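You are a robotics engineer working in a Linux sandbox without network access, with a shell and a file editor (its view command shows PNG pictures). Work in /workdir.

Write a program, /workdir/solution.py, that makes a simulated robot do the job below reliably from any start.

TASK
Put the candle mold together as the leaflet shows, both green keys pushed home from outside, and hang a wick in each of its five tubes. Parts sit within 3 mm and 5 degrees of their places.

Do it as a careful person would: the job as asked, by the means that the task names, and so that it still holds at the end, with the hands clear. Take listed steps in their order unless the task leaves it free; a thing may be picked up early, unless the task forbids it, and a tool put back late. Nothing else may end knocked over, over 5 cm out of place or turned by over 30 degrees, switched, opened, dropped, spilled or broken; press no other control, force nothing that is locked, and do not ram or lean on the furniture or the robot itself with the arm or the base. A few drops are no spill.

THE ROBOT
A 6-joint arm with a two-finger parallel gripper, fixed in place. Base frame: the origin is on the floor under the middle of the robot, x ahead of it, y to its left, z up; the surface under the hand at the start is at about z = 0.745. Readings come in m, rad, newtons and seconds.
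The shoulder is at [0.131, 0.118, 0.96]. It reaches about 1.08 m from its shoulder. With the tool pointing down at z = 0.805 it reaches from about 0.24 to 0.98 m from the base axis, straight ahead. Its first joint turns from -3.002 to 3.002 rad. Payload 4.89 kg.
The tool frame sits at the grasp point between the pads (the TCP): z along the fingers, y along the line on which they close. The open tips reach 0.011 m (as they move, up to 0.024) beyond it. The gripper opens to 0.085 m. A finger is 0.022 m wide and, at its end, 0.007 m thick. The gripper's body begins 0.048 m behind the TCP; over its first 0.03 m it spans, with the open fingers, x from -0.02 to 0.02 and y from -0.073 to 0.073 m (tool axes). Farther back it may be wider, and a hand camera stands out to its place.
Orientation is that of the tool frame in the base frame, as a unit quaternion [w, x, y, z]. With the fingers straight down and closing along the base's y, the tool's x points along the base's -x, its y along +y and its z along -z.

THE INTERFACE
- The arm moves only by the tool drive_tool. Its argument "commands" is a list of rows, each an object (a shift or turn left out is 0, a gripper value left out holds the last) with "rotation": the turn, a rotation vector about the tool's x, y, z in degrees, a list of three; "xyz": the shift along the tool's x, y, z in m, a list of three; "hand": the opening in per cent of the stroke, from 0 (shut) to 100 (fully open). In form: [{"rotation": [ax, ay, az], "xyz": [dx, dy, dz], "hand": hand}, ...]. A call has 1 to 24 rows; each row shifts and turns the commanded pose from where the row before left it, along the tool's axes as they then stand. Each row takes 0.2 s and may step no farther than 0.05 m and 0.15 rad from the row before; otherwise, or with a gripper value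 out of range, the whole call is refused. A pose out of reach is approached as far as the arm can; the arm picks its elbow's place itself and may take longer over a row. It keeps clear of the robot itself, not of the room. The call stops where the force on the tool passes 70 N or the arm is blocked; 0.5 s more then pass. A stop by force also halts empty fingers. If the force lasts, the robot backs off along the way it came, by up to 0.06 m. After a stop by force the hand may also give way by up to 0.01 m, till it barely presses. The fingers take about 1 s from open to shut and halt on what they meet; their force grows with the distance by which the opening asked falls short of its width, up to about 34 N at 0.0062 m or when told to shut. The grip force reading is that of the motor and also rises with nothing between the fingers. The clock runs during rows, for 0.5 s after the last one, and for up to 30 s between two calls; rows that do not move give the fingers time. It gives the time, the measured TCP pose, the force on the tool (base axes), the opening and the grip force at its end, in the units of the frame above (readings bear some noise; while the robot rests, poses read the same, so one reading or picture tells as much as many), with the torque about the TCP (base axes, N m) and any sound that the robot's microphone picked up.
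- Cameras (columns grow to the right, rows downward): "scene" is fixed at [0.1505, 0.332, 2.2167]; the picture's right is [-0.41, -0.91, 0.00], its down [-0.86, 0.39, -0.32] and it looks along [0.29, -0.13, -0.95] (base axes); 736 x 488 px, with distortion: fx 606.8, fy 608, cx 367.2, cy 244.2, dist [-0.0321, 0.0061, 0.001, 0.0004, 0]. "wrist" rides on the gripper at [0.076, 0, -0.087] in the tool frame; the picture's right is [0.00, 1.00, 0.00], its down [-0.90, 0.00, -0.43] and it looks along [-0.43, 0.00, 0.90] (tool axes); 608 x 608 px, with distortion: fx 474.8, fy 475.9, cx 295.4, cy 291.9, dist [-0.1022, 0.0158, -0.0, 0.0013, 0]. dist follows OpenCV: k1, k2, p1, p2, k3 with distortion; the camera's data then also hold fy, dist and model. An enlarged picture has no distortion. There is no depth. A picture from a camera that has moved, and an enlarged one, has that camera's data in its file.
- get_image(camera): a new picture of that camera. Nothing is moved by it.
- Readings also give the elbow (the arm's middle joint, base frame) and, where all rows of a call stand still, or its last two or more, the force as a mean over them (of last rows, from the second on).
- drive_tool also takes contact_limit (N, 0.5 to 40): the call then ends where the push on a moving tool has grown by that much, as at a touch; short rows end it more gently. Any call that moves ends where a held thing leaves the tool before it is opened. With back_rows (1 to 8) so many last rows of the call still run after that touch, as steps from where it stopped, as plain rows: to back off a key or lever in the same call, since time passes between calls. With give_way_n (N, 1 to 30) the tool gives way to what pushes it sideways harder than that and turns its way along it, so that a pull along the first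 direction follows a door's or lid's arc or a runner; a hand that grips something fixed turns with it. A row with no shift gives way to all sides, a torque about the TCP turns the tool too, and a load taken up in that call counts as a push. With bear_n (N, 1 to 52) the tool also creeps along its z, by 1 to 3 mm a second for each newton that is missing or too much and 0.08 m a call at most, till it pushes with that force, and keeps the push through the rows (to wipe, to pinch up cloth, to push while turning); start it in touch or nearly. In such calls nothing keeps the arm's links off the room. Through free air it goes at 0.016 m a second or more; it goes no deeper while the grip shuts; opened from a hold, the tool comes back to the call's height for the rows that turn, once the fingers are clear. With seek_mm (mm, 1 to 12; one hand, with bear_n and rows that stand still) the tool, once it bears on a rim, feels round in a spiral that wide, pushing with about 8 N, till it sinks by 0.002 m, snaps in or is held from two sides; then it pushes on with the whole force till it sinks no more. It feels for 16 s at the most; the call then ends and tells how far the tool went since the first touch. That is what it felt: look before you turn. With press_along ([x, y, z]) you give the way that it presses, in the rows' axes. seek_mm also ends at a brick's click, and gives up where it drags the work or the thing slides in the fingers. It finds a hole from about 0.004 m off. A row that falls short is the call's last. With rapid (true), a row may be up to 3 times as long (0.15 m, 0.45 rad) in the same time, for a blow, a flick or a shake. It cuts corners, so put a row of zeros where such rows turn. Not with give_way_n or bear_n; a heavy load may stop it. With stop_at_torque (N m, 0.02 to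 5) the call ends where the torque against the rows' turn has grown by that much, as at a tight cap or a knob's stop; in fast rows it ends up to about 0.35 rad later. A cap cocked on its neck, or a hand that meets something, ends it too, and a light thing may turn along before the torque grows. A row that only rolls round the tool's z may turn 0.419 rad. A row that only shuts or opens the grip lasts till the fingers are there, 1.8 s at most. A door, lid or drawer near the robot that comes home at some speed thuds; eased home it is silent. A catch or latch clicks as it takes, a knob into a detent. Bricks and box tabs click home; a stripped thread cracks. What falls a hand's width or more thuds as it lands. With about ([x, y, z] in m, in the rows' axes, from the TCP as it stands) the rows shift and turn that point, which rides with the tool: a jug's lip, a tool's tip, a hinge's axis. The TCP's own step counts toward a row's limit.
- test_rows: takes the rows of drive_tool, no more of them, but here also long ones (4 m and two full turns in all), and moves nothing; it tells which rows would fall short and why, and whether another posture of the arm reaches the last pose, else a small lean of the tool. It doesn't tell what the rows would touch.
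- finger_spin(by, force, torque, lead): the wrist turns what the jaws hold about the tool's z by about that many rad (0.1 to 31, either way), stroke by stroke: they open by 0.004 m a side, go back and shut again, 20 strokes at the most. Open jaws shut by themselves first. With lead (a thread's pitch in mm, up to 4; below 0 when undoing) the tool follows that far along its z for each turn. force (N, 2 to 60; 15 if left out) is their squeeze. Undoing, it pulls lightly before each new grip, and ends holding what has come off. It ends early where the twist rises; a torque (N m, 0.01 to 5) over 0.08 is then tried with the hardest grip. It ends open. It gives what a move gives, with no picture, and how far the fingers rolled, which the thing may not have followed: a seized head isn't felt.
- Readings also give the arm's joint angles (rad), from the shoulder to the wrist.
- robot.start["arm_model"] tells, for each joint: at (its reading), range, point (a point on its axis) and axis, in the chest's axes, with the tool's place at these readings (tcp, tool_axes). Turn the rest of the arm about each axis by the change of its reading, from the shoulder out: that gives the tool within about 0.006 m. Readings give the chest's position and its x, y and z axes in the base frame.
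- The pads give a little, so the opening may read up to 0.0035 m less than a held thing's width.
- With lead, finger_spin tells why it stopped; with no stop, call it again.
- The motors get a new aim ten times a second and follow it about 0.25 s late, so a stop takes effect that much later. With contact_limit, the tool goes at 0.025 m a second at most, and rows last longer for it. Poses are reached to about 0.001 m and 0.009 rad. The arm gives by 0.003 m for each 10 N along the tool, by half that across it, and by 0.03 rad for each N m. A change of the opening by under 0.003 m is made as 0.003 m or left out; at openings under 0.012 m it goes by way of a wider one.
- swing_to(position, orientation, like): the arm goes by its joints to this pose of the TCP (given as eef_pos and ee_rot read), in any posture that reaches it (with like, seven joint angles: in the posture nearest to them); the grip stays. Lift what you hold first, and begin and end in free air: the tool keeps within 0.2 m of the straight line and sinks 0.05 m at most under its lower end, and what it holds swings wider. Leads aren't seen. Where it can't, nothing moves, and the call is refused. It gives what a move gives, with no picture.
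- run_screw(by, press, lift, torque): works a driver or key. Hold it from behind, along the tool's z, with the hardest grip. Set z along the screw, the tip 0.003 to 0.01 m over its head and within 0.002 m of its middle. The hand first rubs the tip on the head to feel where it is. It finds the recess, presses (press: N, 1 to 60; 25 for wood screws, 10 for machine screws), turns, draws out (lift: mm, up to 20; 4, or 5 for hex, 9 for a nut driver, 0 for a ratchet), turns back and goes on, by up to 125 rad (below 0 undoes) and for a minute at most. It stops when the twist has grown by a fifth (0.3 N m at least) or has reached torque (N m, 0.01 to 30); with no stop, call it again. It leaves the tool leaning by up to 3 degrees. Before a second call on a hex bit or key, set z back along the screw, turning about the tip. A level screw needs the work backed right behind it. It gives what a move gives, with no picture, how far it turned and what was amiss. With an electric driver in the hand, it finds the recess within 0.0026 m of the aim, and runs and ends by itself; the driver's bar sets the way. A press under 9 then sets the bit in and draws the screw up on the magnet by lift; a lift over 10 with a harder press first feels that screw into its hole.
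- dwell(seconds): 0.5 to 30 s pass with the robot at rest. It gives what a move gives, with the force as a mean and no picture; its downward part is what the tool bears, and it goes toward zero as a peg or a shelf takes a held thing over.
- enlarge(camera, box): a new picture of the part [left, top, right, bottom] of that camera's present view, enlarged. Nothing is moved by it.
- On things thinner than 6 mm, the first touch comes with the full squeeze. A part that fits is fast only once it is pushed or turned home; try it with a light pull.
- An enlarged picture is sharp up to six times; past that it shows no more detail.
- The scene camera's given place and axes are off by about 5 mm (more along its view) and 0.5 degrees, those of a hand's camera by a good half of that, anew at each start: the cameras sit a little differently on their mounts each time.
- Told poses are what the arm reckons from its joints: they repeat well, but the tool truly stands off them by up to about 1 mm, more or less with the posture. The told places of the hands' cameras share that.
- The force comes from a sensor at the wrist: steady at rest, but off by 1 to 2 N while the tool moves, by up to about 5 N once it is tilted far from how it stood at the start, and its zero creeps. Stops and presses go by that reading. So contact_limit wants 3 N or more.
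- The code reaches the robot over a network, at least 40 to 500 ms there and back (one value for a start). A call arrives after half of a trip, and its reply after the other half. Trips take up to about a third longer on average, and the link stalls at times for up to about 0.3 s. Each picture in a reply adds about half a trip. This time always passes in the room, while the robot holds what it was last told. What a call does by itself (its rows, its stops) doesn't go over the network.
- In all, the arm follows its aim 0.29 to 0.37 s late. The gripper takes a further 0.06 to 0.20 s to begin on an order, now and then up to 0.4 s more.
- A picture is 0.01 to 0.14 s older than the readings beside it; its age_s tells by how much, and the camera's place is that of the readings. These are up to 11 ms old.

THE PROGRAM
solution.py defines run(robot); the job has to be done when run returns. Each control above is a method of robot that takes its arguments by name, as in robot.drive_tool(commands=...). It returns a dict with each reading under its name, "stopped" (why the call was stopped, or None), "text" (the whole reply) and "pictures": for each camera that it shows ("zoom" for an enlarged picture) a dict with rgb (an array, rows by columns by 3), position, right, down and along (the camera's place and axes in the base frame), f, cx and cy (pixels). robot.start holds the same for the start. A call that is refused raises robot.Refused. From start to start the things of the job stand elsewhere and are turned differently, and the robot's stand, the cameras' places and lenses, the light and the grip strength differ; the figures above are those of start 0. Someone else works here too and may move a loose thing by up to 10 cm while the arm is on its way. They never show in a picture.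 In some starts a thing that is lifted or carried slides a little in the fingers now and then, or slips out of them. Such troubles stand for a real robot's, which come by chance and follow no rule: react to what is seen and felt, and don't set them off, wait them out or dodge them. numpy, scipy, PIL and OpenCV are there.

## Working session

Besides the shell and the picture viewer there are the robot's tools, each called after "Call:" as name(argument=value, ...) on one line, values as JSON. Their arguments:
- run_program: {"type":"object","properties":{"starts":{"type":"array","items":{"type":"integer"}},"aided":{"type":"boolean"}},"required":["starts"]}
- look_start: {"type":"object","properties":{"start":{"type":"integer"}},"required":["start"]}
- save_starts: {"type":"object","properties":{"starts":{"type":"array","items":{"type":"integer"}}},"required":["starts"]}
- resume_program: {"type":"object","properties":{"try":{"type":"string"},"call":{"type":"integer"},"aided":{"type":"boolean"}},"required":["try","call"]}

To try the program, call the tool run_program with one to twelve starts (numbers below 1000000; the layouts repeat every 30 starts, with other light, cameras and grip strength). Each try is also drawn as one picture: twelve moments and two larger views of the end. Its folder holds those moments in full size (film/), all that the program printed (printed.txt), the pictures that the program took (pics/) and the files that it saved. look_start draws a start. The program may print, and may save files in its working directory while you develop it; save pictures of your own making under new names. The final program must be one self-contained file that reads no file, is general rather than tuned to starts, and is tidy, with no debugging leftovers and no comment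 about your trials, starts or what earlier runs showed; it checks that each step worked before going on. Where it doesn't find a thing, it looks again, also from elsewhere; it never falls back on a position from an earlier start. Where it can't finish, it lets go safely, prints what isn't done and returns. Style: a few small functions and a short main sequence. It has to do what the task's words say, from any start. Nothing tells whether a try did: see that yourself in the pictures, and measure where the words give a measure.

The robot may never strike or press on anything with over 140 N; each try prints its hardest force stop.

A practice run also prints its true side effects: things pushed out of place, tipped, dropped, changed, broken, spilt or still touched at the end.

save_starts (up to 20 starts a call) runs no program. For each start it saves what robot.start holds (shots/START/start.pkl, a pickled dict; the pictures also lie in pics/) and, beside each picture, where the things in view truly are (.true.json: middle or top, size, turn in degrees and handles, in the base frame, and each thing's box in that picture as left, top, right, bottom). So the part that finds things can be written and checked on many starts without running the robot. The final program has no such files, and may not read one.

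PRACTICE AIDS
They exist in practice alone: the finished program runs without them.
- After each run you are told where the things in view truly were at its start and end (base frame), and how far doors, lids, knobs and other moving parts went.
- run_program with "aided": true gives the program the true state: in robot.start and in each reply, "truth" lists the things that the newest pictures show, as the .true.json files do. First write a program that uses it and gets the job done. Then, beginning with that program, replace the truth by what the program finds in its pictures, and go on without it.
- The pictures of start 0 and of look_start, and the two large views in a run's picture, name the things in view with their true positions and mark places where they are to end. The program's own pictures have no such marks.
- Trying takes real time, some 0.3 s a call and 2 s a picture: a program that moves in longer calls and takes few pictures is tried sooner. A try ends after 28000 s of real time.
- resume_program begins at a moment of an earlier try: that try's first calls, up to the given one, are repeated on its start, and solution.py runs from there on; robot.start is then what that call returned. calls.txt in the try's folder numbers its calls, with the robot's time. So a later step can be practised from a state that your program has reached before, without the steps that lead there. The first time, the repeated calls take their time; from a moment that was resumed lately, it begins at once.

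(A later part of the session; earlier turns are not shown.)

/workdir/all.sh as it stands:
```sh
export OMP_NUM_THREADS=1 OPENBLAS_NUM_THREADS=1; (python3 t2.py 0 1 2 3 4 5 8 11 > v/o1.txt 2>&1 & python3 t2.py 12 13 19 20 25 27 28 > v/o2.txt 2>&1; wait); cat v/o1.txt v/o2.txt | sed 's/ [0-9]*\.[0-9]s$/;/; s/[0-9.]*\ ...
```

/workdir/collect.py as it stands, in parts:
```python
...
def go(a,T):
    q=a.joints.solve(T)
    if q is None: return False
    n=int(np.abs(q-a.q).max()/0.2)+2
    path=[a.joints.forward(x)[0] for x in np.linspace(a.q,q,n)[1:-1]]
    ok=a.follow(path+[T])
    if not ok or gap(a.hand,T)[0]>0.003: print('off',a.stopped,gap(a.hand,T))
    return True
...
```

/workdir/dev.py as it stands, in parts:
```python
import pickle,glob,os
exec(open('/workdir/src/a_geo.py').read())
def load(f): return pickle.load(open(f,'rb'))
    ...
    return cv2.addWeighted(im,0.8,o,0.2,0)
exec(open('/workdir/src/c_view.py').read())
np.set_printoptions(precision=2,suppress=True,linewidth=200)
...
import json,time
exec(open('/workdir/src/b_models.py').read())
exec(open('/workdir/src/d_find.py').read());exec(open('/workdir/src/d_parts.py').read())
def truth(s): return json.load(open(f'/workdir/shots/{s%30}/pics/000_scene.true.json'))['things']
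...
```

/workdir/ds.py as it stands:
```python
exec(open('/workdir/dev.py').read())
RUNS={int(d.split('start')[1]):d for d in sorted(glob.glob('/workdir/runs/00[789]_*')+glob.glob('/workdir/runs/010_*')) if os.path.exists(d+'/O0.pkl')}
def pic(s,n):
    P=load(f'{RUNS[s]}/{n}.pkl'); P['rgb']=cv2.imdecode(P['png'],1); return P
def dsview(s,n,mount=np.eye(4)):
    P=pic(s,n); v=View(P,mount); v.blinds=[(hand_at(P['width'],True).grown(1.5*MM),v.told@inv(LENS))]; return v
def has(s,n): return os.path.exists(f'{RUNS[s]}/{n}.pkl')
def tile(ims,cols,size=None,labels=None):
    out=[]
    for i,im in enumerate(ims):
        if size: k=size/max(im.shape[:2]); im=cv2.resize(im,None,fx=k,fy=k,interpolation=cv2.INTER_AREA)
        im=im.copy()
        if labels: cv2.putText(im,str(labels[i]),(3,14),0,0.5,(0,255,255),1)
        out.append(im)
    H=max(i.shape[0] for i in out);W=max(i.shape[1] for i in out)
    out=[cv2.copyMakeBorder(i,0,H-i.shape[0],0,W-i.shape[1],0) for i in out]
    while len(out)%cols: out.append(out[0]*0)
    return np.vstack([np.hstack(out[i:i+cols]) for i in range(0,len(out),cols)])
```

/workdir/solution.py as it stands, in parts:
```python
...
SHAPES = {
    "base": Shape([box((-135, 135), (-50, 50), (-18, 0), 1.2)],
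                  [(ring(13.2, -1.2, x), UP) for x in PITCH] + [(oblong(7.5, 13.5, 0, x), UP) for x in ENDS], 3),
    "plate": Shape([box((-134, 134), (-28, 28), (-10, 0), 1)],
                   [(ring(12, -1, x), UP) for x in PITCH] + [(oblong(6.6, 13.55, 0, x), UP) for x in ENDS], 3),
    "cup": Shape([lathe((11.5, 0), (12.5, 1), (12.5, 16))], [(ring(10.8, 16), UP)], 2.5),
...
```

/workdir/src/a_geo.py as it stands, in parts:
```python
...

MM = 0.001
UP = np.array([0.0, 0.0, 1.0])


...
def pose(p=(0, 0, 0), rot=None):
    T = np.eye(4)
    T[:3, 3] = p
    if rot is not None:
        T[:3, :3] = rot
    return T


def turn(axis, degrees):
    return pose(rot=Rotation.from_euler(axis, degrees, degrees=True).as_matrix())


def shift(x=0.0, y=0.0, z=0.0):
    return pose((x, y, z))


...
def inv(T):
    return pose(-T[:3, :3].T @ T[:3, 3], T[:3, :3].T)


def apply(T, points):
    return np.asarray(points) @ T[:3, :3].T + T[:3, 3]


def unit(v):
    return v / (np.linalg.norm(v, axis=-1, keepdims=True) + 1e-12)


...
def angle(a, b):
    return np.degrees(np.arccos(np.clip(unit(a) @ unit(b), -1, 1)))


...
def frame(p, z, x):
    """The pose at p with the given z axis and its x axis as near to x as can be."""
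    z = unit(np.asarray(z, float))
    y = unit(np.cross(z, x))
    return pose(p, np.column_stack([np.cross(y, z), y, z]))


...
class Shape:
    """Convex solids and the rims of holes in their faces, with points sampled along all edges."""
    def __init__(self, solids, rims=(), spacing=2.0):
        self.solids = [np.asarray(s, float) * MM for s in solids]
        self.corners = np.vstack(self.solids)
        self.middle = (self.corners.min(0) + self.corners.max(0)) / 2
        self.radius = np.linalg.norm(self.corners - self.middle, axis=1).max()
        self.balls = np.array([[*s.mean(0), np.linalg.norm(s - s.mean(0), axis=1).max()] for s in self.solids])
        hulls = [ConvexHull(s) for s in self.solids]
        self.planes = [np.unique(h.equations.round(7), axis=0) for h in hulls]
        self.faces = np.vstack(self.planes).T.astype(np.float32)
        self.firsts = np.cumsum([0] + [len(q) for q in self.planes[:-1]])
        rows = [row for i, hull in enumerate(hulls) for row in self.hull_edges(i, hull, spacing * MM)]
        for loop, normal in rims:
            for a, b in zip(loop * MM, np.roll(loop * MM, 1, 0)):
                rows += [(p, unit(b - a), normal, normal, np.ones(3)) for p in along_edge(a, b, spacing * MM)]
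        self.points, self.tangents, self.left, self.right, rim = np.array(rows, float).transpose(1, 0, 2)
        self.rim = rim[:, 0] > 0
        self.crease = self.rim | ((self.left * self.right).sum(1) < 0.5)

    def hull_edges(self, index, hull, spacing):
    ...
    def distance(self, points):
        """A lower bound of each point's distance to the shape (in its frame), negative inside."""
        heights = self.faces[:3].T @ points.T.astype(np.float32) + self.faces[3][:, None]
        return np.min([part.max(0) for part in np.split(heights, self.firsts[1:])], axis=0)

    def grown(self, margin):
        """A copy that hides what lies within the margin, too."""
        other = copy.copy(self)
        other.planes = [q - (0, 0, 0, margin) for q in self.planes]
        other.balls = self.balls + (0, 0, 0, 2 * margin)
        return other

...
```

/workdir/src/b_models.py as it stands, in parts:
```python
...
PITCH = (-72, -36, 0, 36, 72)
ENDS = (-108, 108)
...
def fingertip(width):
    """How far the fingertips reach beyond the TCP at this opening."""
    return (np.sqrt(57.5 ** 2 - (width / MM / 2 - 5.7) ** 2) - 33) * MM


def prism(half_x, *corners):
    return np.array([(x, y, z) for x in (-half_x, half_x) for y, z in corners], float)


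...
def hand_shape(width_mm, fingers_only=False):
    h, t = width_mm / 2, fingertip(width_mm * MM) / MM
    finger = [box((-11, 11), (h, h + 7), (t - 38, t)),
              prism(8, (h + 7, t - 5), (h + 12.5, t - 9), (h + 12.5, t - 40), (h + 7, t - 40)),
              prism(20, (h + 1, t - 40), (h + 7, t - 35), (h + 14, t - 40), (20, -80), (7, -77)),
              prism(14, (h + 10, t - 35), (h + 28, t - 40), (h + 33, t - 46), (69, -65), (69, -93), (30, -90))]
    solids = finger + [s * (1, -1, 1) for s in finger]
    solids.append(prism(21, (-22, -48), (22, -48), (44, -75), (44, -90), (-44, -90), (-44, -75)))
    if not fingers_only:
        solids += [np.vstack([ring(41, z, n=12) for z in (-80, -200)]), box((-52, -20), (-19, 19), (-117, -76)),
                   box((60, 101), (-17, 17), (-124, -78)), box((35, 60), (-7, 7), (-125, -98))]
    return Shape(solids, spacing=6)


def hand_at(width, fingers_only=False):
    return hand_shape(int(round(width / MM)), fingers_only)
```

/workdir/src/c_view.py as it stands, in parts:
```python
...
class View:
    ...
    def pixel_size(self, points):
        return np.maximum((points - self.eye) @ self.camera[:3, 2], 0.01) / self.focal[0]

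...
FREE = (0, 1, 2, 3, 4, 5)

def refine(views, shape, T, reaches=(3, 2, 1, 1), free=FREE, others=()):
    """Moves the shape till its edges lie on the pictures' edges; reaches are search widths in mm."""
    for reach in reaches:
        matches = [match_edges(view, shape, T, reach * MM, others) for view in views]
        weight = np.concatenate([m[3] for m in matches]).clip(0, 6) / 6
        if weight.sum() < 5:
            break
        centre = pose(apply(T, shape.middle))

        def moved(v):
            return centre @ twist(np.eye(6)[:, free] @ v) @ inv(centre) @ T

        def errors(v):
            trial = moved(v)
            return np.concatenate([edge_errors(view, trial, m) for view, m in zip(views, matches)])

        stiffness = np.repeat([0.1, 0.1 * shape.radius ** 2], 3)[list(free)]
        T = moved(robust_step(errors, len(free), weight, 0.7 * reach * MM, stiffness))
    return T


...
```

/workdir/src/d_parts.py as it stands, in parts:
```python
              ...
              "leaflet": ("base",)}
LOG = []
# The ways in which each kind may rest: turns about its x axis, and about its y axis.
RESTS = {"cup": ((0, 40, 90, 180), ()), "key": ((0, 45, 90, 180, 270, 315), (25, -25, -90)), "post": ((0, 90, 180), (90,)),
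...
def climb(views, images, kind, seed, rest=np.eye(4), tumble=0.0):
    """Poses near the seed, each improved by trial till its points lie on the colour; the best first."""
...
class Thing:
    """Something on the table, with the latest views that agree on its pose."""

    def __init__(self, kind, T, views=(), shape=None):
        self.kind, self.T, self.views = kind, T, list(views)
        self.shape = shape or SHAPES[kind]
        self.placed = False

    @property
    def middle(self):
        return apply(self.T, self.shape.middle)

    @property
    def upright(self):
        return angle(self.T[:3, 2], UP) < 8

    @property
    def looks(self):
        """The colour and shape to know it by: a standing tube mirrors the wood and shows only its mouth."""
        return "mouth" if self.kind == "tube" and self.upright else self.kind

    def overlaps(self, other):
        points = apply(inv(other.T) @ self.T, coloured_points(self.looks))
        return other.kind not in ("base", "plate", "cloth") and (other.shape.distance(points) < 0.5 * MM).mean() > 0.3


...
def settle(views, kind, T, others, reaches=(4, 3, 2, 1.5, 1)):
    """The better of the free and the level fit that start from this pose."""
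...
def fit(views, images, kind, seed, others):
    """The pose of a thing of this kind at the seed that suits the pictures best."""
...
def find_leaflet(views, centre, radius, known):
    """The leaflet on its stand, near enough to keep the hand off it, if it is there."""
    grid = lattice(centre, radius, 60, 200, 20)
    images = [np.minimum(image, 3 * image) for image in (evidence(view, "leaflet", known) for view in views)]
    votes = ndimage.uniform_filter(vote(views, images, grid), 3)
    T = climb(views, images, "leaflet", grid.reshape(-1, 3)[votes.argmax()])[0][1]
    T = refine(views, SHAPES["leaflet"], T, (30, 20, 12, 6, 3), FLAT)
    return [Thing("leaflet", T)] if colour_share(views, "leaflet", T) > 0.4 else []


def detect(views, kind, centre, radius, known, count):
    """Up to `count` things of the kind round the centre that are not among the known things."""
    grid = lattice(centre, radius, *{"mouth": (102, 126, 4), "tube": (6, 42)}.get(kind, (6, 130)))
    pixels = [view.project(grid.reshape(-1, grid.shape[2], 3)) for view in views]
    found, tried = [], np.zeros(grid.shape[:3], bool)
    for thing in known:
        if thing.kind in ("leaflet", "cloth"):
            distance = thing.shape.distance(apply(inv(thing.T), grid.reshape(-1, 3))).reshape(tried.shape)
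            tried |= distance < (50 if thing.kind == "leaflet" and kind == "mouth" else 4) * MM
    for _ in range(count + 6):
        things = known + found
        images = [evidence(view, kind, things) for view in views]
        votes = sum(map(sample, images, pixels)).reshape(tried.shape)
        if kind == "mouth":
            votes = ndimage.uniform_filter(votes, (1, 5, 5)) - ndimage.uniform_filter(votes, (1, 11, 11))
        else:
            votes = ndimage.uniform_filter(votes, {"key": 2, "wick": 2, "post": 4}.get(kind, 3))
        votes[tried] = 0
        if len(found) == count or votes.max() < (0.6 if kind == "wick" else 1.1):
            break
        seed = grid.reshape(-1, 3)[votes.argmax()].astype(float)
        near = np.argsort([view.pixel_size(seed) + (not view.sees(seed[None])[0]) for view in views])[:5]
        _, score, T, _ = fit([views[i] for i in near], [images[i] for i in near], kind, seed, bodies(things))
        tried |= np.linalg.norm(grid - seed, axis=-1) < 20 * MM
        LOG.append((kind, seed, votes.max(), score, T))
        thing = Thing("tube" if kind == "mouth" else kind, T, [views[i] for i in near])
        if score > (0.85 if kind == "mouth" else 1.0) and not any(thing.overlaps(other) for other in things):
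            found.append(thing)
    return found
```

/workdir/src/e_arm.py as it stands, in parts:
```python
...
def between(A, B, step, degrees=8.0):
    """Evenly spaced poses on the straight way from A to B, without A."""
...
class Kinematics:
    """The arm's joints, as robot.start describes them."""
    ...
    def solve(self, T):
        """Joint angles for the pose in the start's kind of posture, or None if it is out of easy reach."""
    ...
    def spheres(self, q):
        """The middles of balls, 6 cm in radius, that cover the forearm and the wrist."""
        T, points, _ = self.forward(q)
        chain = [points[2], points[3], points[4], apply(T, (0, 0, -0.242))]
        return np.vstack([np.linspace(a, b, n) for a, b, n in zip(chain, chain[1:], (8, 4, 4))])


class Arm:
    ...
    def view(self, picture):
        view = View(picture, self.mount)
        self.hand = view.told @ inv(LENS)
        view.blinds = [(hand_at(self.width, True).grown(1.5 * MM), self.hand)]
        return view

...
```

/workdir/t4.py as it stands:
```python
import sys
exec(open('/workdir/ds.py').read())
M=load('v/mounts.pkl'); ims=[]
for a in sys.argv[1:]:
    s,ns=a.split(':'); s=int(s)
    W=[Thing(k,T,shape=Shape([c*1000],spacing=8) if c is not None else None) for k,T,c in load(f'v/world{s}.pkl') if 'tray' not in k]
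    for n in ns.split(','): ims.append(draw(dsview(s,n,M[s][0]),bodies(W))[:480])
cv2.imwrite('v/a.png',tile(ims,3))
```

```bash
cd /workdir
python3 - <<'EOF'
s=open('/workdir/src/a_geo.py').read()
s=s.replace('''    def grown(self, margin):''','''    def gap_to(self, other, T):
        """A lower bound of the gap to another shape that has the pose T in this one's frame; FAR at most."""
        gaps = [FAR]
        for shape, points in ((self, apply(T, other.wire)), (other, apply(inv(T), self.wire))):
            points = points[(np.abs(points - shape.middle) < shape.half + FAR).all(1)]
            gaps.append(shape.distance(points).min(initial=FAR))
        return min(gaps)

    @functools.cached_property
    def pieces(self):
        return [Shape([solid / MM], spacing=4) for solid in self.solids]

    def grown(self, margin):''')
s=s.replace('''        self.radius = np.linalg''','''        self.half = np.ptp(self.corners, axis=0) / 2
        self.radius = np.linalg''')
s=s.replace('''        self.rim = rim[:, 0] > 0
''','''        self.rim = rim[:, 0] > 0
        self.wire = np.vstack([self.corners, self.points[~self.rim]])
''')
s=s.replace("MM = 0.001\n","MM = 0.001\nFAR = 30 * MM\n")
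open('/workdir/src/a_geo.py','w').write(s)
s=open('/workdir/src/b_models.py').read()
s=s.replace('''    finger = [box''','''    crank = 30.6 - 83.5j + 31.8 * np.exp(1j * (0.67 - 0.8 * width_mm / 85))
    y, z = crank.real, crank.imag
    finger = [box''').replace('''prism(14, (h + 10, t - 35), (h + 28, t - 40), (h + 33, t - 46), (69, -65), (69, -93), (30, -90))]''','''prism(14, (h + 10, t - 30), (h + 28, t - 41), (h + 32, t - 48), (y + 7, z), (y + 3, z - 7), (30, -92))]''').replace("return Shape(solids, spacing=6)","return Shape(solids, spacing=5)")
open('/workdir/src/b_models.py','w').write(s)
s=open('/workdir/src/d_parts.py').read()
s=s.replace('''    T = climb(views, images, "leaflet", grid.reshape(-1, 3)[votes.argmax()])[0][1]
''','''    seeds = grid.reshape(-1, 3)[np.argsort(-votes.ravel())[:200:40]]
    T = max((climb(views, images, "leaflet", seed)[0] for seed in seeds), key=lambda trial: trial[0])[1]
''')
s=s.replace("        LOG.append((kind, seed, votes.max(), score, T))\n","        LOG.append((kind, seed, votes.max(), score, T))  # DBG\n").replace("LOG = []\n","LOG = []  # DBG\n")
s=s.replace("        self.placed = False\n","        self.slot = None\n")
open('/workdir/src/d_parts.py','w').write(s)
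s=open('/workdir/src/c_view.py').read()
s=s.replace('''def refine(views, shape, T, reaches=(3, 2, 1, 1), free=FREE, others=()):
    """Moves the shape till its edges lie on the pictures' edges; reaches are search widths in mm."""
''','''def refine(views, shape, T, reaches=(3, 2, 1, 1), free=FREE, others=(), axes=None):
    """Moves the shape, along and about the free ones of the axes, till its edges lie on the pictures' edges.
    The reaches are search widths in mm."""
    grain = np.array([view.pixel_size(T[:3, 3]) for view in views])
''').replace('''        weight = np.concatenate([m[3] for m in matches]).clip(0, 6) / 6
        if weight.sum() < 5:
            break
        centre = pose(apply(T, shape.middle))
''','''        weight = np.concatenate([m[3].clip(0, 6) / 6 * share for m, share in zip(matches, grain.min() / grain)])
        if weight.sum() < 5:
            break
        centre = pose(apply(T, shape.middle), axes)
''')
open('/workdir/src/c_view.py','w').write(s)
EOF
cat > src/f_plan.py <<'EOF'


# ---------------------------------------------------------------- planning grasps

# Where each kind can be gripped: the closing axis, the x, y and z range (mm) between the pads, and a penalty.
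HOLDS = {
    "cup": [(1, (-3, 3), (-12.5, 12.5), (2, 16), 0)],
    "post": [(0, (-6, 6), (-11, 11), (88, 110), 0.1), (1, (-6, 6), (-13, 13), (88, 110), 0.2),
             *[(axis, (-11, 11), (-18, 18), (z - 11, z + 11), (68 - z) / 100)
               for axis in (0, 1) for z in (68, 54, 40, 24)]],
    "plate": [(1, (-10, 10), (-28, 28), (-9, -1), 0)],
    "key": [(1, (-12.4, 0), (-7, 7), (3, 20), 0), (0, (-12.4, 0), (-7, 7), (9, 20), 0.2),
            (2, (-12.4, 0), (-7, 7), (0, 20), 0.2)],
    "tube": [(1, (-3, 3), (-13.5, 13.5), (94, 106), 0),
             *[(1, (-3, 3), (-11, 11), (z - 9, z + 9), 0.2) for z in (78, 64, 50, 36, 26)]],
    "wick": [(1, (-10, 10), (-4.5, 4.5), (3, 13), 0), (0, (-15, 15), (-3, 3), (3, 13), 0.3)],
}
SPINS = {"cup": range(0, 360, 15), "tube": range(0, 360, 15), "key": (0,)}
SLACK = 12 * MM
RELEASE = 8 * MM
HEADROOM = 0.13 * UP

Grasp = collections.namedtuple("Grasp", "cost G width")
Plan = collections.namedtuple("Plan", "cost thing spin grasp way goal")


def spins(kind):
    """The turns about its z axis that leave a thing of this kind looking the same."""
    return [turn("z", a) for a in SPINS.get(kind, (0, 180))]


@functools.lru_cache(maxsize=None)
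def grasps(kind):
    """Poses of the hand in the frame of a thing of this kind, those with the most pad on it first."""
    found = []
    for axis, *ranges, penalty in HOLDS[kind]:
        low, high = np.array(ranges).T * MM
        centre, size = (low + high) / 2, high - low
        closing, u, v = np.roll(np.eye(3), -axis, axis=0)
        face = np.array([a * u + b * v for a in np.linspace(-0.5, 0.5, 9) for b in np.linspace(-0.5, 0.5, 9)]) * size
        rolls = (0, -8, 8, -12, 12) if kind == "plate" else (0,)
        for sign, a, roll in itertools.product((1, -1), np.radians(range(0, 360, 15)), rolls):
            along = np.cos(a) * u + np.sin(a) * v
            T = frame(centre, along, np.cross(sign * closing, along))
            x, _, z = (face @ T[:3, :3]).T / MM
            for side, depth in itertools.product((0, -3, 3, -6, 6), (-2, 0, 2, 4, 6, 8, 11)):
                share = np.mean((np.abs(x - side) < 11) & (z < depth))
                cost = penalty + 1.5 * (1 - share) ** 2 + 0.02 * abs(side) + 0.01 * abs(roll) - 0.002 * depth
                if share > 0.28:
                    G = T @ turn("x", roll) @ shift(x=side * MM, z=depth * MM - fingertip(size[axis]))
                    found.append(Grasp(cost, G, size[axis] + abs(roll) * 0.1 * MM))
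    return sorted(found, key=lambda grasp: grasp.cost)


def slant_cost(hands):
    """How unwelcome the slant of each of the hand's poses is."""
    pitch, roll = np.degrees(np.arccos(-hands[..., 2, 2].clip(-1, 1))), np.abs(hands[..., 2, 1])
    return np.where((pitch < 63) & (roll < 0.7), 0.3 * (pitch / 45) ** 2 + roll, np.inf)


def along_way(T, offsets, step=12 * MM):
    """Poses on the way from T through the offsets from it."""
    corners = [T] + [pose(offset) @ T for offset in offsets]
    return [P for A, B in zip(corners, corners[1:]) for P in between(A, B, step)]


class Room:
    """Tells how much space the things on the table leave for the arm, the hand and what it holds."""

    def __init__(self, things, floor, joints):
        self.floor, self.joints = floor, joints
        self.items = [(piece, thing) for thing in things
                      for piece in (thing.shape.pieces if thing.kind.endswith("tray") else [thing.shape])]
        self.balls = np.array([[*apply(thing.T, piece.middle), piece.radius] for piece, thing in self.items])
        self.comfort = np.array([thing.comfort for _, thing in self.items] + [4 * MM])

    def gaps(self, shape, T):
        """The shape's gap to each thing and, last, to the table."""
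        gaps = np.full(len(self.comfort), FAR)
        gaps[-1] = apply(T, shape.corners)[:, 2].min() - self.floor
        for i, ball in enumerate(self.balls):
            if np.linalg.norm(ball[:3] - apply(T, shape.middle)) < ball[3] + shape.radius + FAR:
                gaps[i] = shape.gap_to(self.items[i][0], inv(T) @ self.items[i][1].T)
        return gaps

    def crowding(self, poses, width):
        """How unwelcome it is that the hand passes through the poses; infinite where it comes too near."""
        share = np.ones(len(self.comfort))
        for T in poses:
            share = np.minimum(share, self.gaps(hand_at(width), T) / self.comfort)
            if share.min() < 0.28:
                return np.inf
        return ((1 - share) ** 2).sum()

    def arm_is_clear(self, q):
        if q is None:
            return False
        balls = self.joints.spheres(q)
        gaps = [piece.distance(apply(inv(thing.T), balls)).min() for piece, thing in self.items]
        return min(balls[:, 2].min() - self.floor, *gaps) > 70 * MM

    def reaches(self, *poses):
        return all(self.arm_is_clear(self.joints.solve(T)) for T in poses)

    def lets_out(self, shape, T, way):
        """Whether a thing can go this way without pressing on what it touches now or meeting anything else."""
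        least = np.minimum(self.gaps(shape, T) - 1.5 * MM, 0.3 * self.comfort)
        return all((self.gaps(shape, P) > least).all() for P in along_way(T, way))


def ways_out(thing, hand):
    """Ways to take a thing from its place, as offsets: straight up, back along the fingers, or first sideways."""
    starts = [[]]
    if not thing.upright or thing.kind == "plate":
        starts.append([-0.08 * hand[:3, 2]])
    if not thing.upright:
        length = unit(thing.T[:3, 2] * (1, 1, 0))
        starts += [[6 * MM * UP, 6 * MM * UP + far * length] for far in (0.03, -0.03, 0.06, -0.06)]
    return [start + [(start[-1] if start else 0) + HEADROOM] for start in starts]


def pick_cost(room, thing, hand, width, budget):
    """The cost of taking the thing with the hand in this pose, and the way out."""
    cost = max(room.crowding([hand], width), room.crowding([hand], width + SLACK))
    if cost < budget and room.reaches(hand):
        for i, way in enumerate(ways_out(thing, hand)):
            total = max(cost, room.crowding(along_way(hand, way), width + SLACK)) + 0.15 * min(i, 2)
            if total < budget and room.lets_out(thing.shape, thing.T, way) and room.reaches(pose(way[-1]) @ hand):
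                return total, way
    return np.inf, None


def place_cost(room, goal, hand, width, budget):
    """The cost of setting a thing down at the goal with the hand in this pose, and of leaving it there."""
    cost = max(room.crowding([hand], width), room.crowding([hand], width + RELEASE))
    if cost < budget and room.reaches(hand, pose(goal.entry + HEADROOM) @ hand):
        return max(cost, room.crowding(along_way(hand, [HEADROOM], 20 * MM), width + RELEASE))
    return np.inf


def cheapest(costs, judge, budget):
    """The least of costs[i] + judge(i, what is left of the budget), with i and the judge's further result."""
    best = np.inf, None, None
    for i in np.argsort(costs, kind="stable"):
        if costs[i] >= min(budget, best[0] - 0.02):
            break
        extra, result = judge(i, min(budget, best[0]) - costs[i])
        best = min(best, (costs[i] + extra, i, result), key=lambda entry: entry[0])
    return best


def plan_move(room, thing, goals, budget):
    """The cheapest way to bring the thing to one of the goals with one grasp, or None."""
    turns = spins(thing.kind)
    starts, ends = thing.T @ np.array(turns), np.array([goal.T for goal in goals])
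    options = grasps(thing.kind)
    relative = np.array([grasp.G for grasp in options])[:, None]
    at_pick, at_place = slant_cost(starts @ relative), slant_cost(ends @ relative) + [goal.cost for goal in goals]
    at_pick += 0.06 * (1 + (starts @ relative)[..., :3, 0] @ unit(thing.middle * (1, 1, 0)))
    at_place += 0.06 * (1 + (ends @ relative)[..., :3, 0] @ unit(ends[0, :3, 3] * (1, 1, 0)))
    least_pick, least_place = at_pick.min(1), at_place.min(1)

    def judge(i, left):
        _, G, width = options[i]
        if (thing.shape.gap_to(hand_at(width + 2 * MM), G) < 0.3 * MM
                or thing.shape.gap_to(hand_at(width + SLACK), G) < 1.5 * MM):
            return np.inf, None
        place, goal, _ = cheapest(at_place[i] - least_place[i],
                                  lambda j, left: (place_cost(room, goals[j], ends[j] @ G, width, left), None), left)
        pick, spin, way = cheapest(at_pick[i] - least_pick[i],
                                   lambda j, left: pick_cost(room, thing, starts[j] @ G, width, left), left - place)
        return (pick + place, (turns[spin], options[i], way, goals[goal])) if way else (np.inf, None)

    cost, _, choice = cheapest([grasp.cost for grasp in options] + least_pick + least_place, judge, budget)
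    return Plan(cost, thing, *choice) if choice else None


# ---------------------------------------------------------------- where the parts belong

# The places of the parts in the base's frame, in the leaflet's order.
SLOTS = {
    "cup": [shift(x * MM, 0, -8 * MM) for x in PITCH],
    "post": [shift(x * MM) for x in ENDS],
    "plate": [shift(z=90 * MM)],
    "key": [turn("z", a) @ shift(-114 * MM, 0, 90 * MM) for a in (0, 180)],
    "tube": [shift(x * MM, 0, -4 * MM) for x in PITCH],
    "wick": [shift(x * MM, 0, 102 * MM) @ turn("z", 90) for x in PITCH],
}
# How far (mm) each kind goes in, and from how high over its seat it may be let go.
DEPTH = {"cup": 8, "post": 12, "plate": 33, "key": 22, "tube": 94, "wick": 85}
DROPS = {"cup": (0, 2), "tube": (0, 5, 10), "wick": (0,)}

Goal = collections.namedtuple("Goal", "cost T entry slot drop", defaults=(None, 0))


def slot_goals(kind, base, slot):
    goals = []
    for spin, drop in itertools.product(spins(kind), DROPS.get(kind, (0,))):
        T = shift(z=drop * MM) @ base @ SLOTS[kind][slot] @ spin
        entry = -(DEPTH[kind] + 5) * MM * T[:3, 0] if kind == "key" else np.zeros(3)
        goals.append(Goal(0.06 * drop, T, entry, slot, drop * MM))
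    return goals
EOF
python3 - <<'EOF'
s=open('/workdir/src/d_parts.py').read()
s=s.replace('''    def overlaps(self, other):''','''    @property
    def comfort(self):
        """The gap that the hand likes to keep: wide for what tips over or is known only roughly."""
        tippy = self.kind in ("tube", "post") and self.upright and self.slot is None
        return (25 if self.kind == "leaflet" else 16 if tippy else 4 if self.kind in ("base", "plate") else 6) * MM

    def overlaps(self, other):''')
open('/workdir/src/d_parts.py','w').write(s)
EOF
cat > t5.py <<'EOF'
import sys
exec(open('/workdir/ds.py').read()); exec(open('/workdir/src/e_arm.py').read()); exec(open('/workdir/src/f_plan.py').read())
def getworld(s): return [Thing(k,T,shape=Shape([c*1000],spacing=8) if c is not None else None) for k,T,c in load(f'v/world{s}.pkl')]
def respin(t):
    if t.kind in('cup','tube') and not t.upright: t.T=frame(t.T[:3,3],t.T[:3,2],UP)
for s in map(int,sys.argv[1:]):
    W=getworld(s); K=Kinematics(load(f'shots/{s}/start.pkl')); B=W[0]; floor=B.T[2,3]-.018
    for t in W: respin(t)
    out=[]
    for kind in SLOTS:
        for slot,t in enumerate([t for t in W if t.kind==kind]):
            t0=time.time()
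            p=plan_move(Room([x for x in W if x is not t],floor,K),t,slot_goals(kind,B.T,slot),2.5)
            tilt=angle(t.T[:3,2],UP)
            if p:
                H=t.T@p.spin@p.grasp.G; tip=apply(p.grasp.G,(0,0,fingertip(p.grasp.width)))*1000
                if p.cost>0.75 or tilt>5 or kind=='plate' or slot==0 and s==3: out.append('%s t%.0f c%.2f w%.0f tip%s pitch%.0f/%.0f way%d drop%.0f %.0fs'%(kind,tilt,p.cost,p.grasp.width*1000,np.round(tip).astype(int).tolist(),angle(H[:3,2],-UP),angle((p.goal.T@p.grasp.G)[:3,2],-UP),len(p.way),p.goal.drop*1000,time.time()-t0))
            else: out.append('%s t%.0f NONE %.0fs'%(kind,tilt,time.time()-t0))
            t.T=B.T@SLOTS[kind][slot]; t.slot=slot
    print(s,'\n   '.join(out),flush=True)
EOF
export OMP_NUM_THREADS=1 OPENBLAS_NUM_THREADS=1; python3 t2.py 12 | tail -1 & timeout 500 python3 t5.py 3 2; wait
```

```text
12 ['leaflet', 'cloth'] ['tube d53.5 a0'] tilts [('plate', 0), ('post', 0), ('post', 0), ('key', 0), ('key', 90)] 79s
```

```bash
cd /workdir && python3 - <<'EOF'
s=open('/workdir/src/f_plan.py').read()
s=s.replace('''    def crowding(self, poses, width):''','''    def rough_crowding(self, hands, width):
        """A quick lower bound of the crowding at each of many poses of the hand, by a few of its points."""
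        shape = hand_at(width)
        few = np.vstack([shape.solids[0][:8], shape.solids[4][:8], shape.wire[::14]])
        points = few @ hands[:, :3, :3].swapaxes(1, 2) + hands[:, None, :3, 3]
        gaps = np.full((len(self.comfort), *points.shape[:2]), FAR)
        gaps[-1] = points[..., 2] - self.floor
        for i, (piece, thing) in enumerate(self.items):
            if np.linalg.norm(self.balls[i, :3] - hands[:, :3, 3], axis=1).min() < self.balls[i, 3] + 0.22:
                local = (points - thing.T[:3, 3]) @ thing.T[:3, :3]
                near = (np.abs(local - piece.middle) < piece.half + self.comfort[i]).all(-1)
                if near.any():
                    gaps[i, near] = piece.distance(local[near])
        share = (gaps.min(2) / self.comfort[:, None]).clip(None, 1)
        return np.where(share.min(0) < 0.28, np.inf, ((1 - share) ** 2).sum(0))

    def crowding(self, poses, width):''')
a=s.index('def cheapest'); b=s.index('# ---------------------------------------------------------------- where')
s=s[:a]+'''def cheapest(bounds, judge, budget):
    """The least (cost, result) that judge(i, budget) gives, asked only where the lower bound leaves hope."""
    best = np.inf, None
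    for i in np.argsort(bounds, kind="stable"):
        if bounds[i] >= min(budget, best[0] - 0.05):
            break
        best = min(best, judge(i, min(budget, best[0])), key=lambda entry: entry[0])
    return best


def plan_move(room, thing, goals, budget):
    """The cheapest way to bring the thing to one of the goals with one grasp, or None."""
    turns, options = spins(thing.kind), grasps(thing.kind)
    relative = np.array([grasp.G for grasp in options])[:, None]
    picks, places = thing.T @ np.array(turns) @ relative, np.array([goal.T for goal in goals]) @ relative
    at_pick, at_place = slant_cost(picks), slant_cost(places) + [goal.cost for goal in goals]

    def bounds(hands, costs, width):
        costs, open_ = costs.copy(), np.isfinite(costs)
        costs[open_] += room.rough_crowding(hands[open_], width)
        return costs

    def judge(i, budget):
        grasp = options[i]
        budget -= grasp.cost
        pick_bounds = bounds(picks[i], at_pick[i], grasp.width + SLACK)
        if pick_bounds.min() + at_place[i].min() > budget:
            return np.inf, None
        place_bounds = bounds(places[i], at_place[i], grasp.width + RELEASE)
        if pick_bounds.min() + place_bounds.min() > budget or not fits_round(thing.kind, i):
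            return np.inf, None

        def judge_pick(j, budget):
            cost, way = pick_cost(room, thing, picks[i, j], grasp.width, budget - at_pick[i, j])
            return at_pick[i, j] + cost, (turns[j], grasp, way)

        def judge_place(j, budget):
            cost = place_cost(room, goals[j], places[i, j], grasp.width, budget - at_place[i, j])
            return at_place[i, j] + cost, goals[j]

        place, goal = cheapest(place_bounds, judge_place, budget - pick_bounds.min())
        pick, choice = cheapest(pick_bounds, judge_pick, budget - place)
        return grasp.cost + pick + place, (choice, goal)

    cost, result = cheapest([grasp.cost for grasp in options] + at_pick.min(1) + at_place.min(1), judge, budget)
    return Plan(cost, thing, *result[0], result[1]) if cost < budget else None


'''+s[b:]
s=s.replace('''    return np.where((pitch < 63) & (roll < 0.7), 0.3 * (pitch / 45) ** 2 + roll, np.inf)
''','''    outward = (hands[..., :2, 0] * unit(hands[..., :2, 3])).sum(-1)
    return np.where((pitch < 63) & (roll < 0.7), 0.3 * (pitch / 45) ** 2 + roll + 0.04 * (1 + outward), np.inf)
''')
s=s.replace('''def slant_cost(hands):''','''@functools.lru_cache(maxsize=None)
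def fits_round(kind, index):
    """Whether nothing but the pads touches the thing in this one of its grasps."""
    _, G, width = grasps(kind)[index]
    return all(SHAPES[kind].gap_to(hand_at(width + more), G) > gap
               for more, gap in ((2 * MM, 0.3 * MM), (SLACK, 1.5 * MM)))


def slant_cost(hands):''')
open('/workdir/src/f_plan.py','w').write(s)
s=open('/workdir/t5.py').read()
s=s.replace("            t0=time.time()\n","            t0=time.time()\n            if os.environ.get('V') and out: print(out.pop(),flush=True)\n")
open('/workdir/t5.py','w').write(s)
EOF
export OMP_NUM_THREADS=1 OPENBLAS_NUM_THREADS=1; python3 t4.py 12:L0,L1,L2; V=1 timeout 200 python3 t5.py 3
```

```text
cup t0 c1.28 w25 tip[1, 0, 11] pitch15/15 way1 drop2 7s
cup t0 c1.91 w25 tip[1, 0, 11] pitch15/15 way1 drop2 7s
cup t0 c1.65 w25 tip[-5, 0, 12] pitch15/15 way1 drop2 6s
cup t0 c0.98 w25 tip[3, 0, 9] pitch0/0 way1 drop2 5s
post t0 c0.15 w12 tip[0, 0, 88] pitch0/0 way1 drop0 2s
plate t0 c0.92 w57 tip[0, 0, -7] pitch12/12 way2 drop0 17s
key t90 NONE 0s
key t0 NONE 2s
tube t0 c0.16 w27 tip[0, 0, 98] pitch0/0 way1 drop0 2s
wick t0 c0.22 w9 tip[0, 0, 6] pitch0/0 way1 drop0 1s
3 
```

View /workdir/v/a.png

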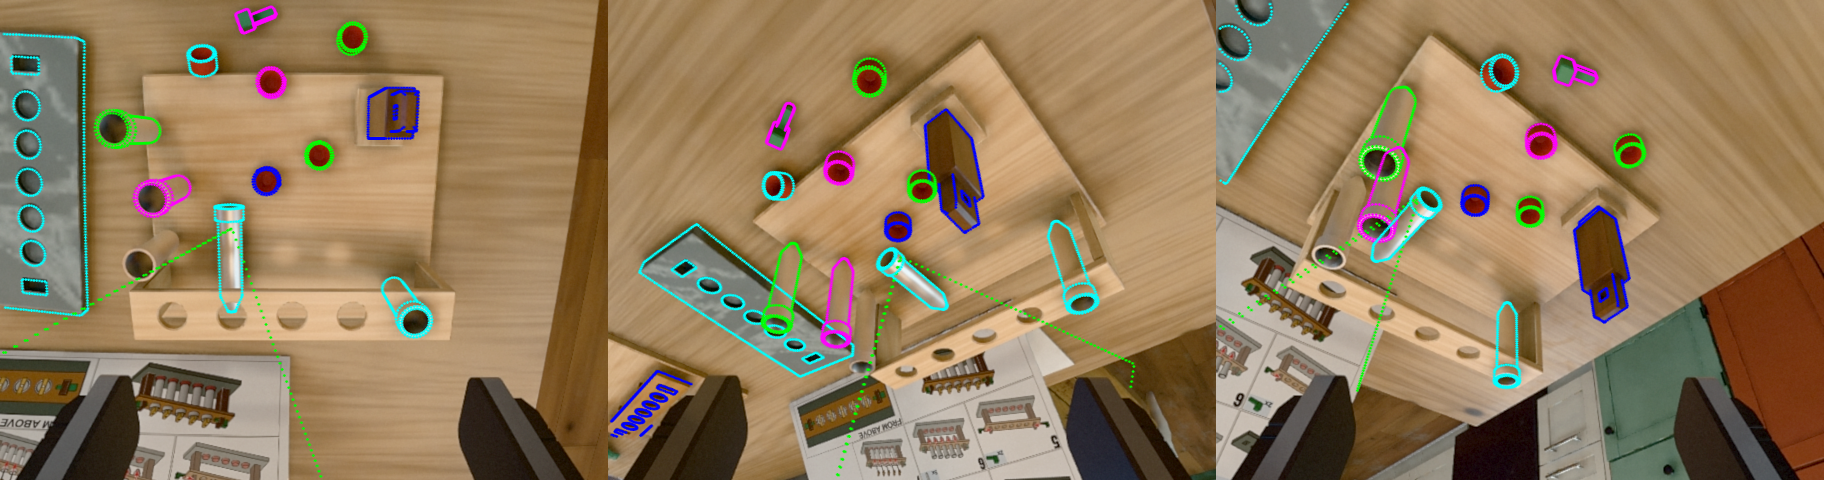

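```bash
cd /workdir && ls -la . src && wc -l src/* && cat build.sh
```

```text
.:
total 132
drwxr-xr-x  8 agent agent  4096 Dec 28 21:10 .
drwxr-xr-x 22 root  root   4096 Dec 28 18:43 ..
-rw-r--r--  1 agent agent   311 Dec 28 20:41 all.sh
-rwxr-xr-x  1 agent agent   183 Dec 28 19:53 build.sh
-rw-r--r--  1 agent agent  2281 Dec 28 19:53 collect.py
-rw-r--r--  1 agent agent  4173 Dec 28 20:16 dev.py
-rw-r--r--  1 agent agent  1065 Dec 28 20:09 ds.py
-rw-r--r--  1 agent agent  1626 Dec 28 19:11 lib0.py
-rw-r--r--  1 agent agent  1768 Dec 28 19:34 meas.py
-rw-r--r--  1 agent agent   545 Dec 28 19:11 mont.py
drwxr-xr-x  2 agent agent  4096 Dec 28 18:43 pics
drwxr-xr-x 23 agent agent  4096 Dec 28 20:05 runs
-rw-r--r--  1 agent agent   622 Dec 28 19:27 sheet.py
drwxr-xr-x 32 agent agent  4096 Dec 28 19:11 shots
-rw-r--r--  1 agent agent 27811 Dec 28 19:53 solution.py
drwxr-xr-x  2 agent agent  4096 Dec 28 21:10 src
drwxr-xr-x  3 agent agent  4096 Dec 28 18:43 start0
-rw-r--r--  1 agent agent   532 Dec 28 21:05 t.py
-rw-r--r--  1 agent agent   829 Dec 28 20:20 t1.py
-rw-r--r--  1 agent agent  1965 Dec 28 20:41 t2.py
-rw-r--r--  1 agent agent   952 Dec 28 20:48 t3.py
-rw-r--r--  1 agent agent   384 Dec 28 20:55 t4.py
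-rw-r--r--  1 agent agent  1468 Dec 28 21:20 t5.py
-rw-r--r--  1 agent agent   550 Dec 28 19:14 tr.py
drwxr-xr-x  2 agent agent  4096 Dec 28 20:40 v

src:
total 72
drwxr-xr-x 2 agent agent  4096 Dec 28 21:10 .
drwxr-xr-x 8 agent agent  4096 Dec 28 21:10 ..
-rw-r--r-- 1 agent agent  6601 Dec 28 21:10 a_geo.py
-rw-r--r-- 1 agent agent  3890 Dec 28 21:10 b_models.py
-rw-r--r-- 1 agent agent  9025 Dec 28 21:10 c_view.py
-rw-r--r-- 1 agent agent  3152 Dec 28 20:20 d_find.py
-rw-r--r-- 1 agent agent 15071 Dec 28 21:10 d_parts.py
-rw-r--r-- 1 agent agent  6378 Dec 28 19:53 e_arm.py
-rw-r--r-- 1 agent agent 11857 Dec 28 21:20 f_plan.py
  171 src/a_geo.py
   83 src/b_models.py
  192 src/c_view.py
   57 src/d_find.py
  282 src/d_parts.py
  129 src/e_arm.py
  238 src/f_plan.py
 1152 total
#!/bin/bash
# usage: build.sh [extra files]  -> solution.py
cd /workdir; cat src/[a-y]_*.py "$@" > solution.py; python3 -c "import ast;ast.parse(open('/workdir/solution.py').read())"
```

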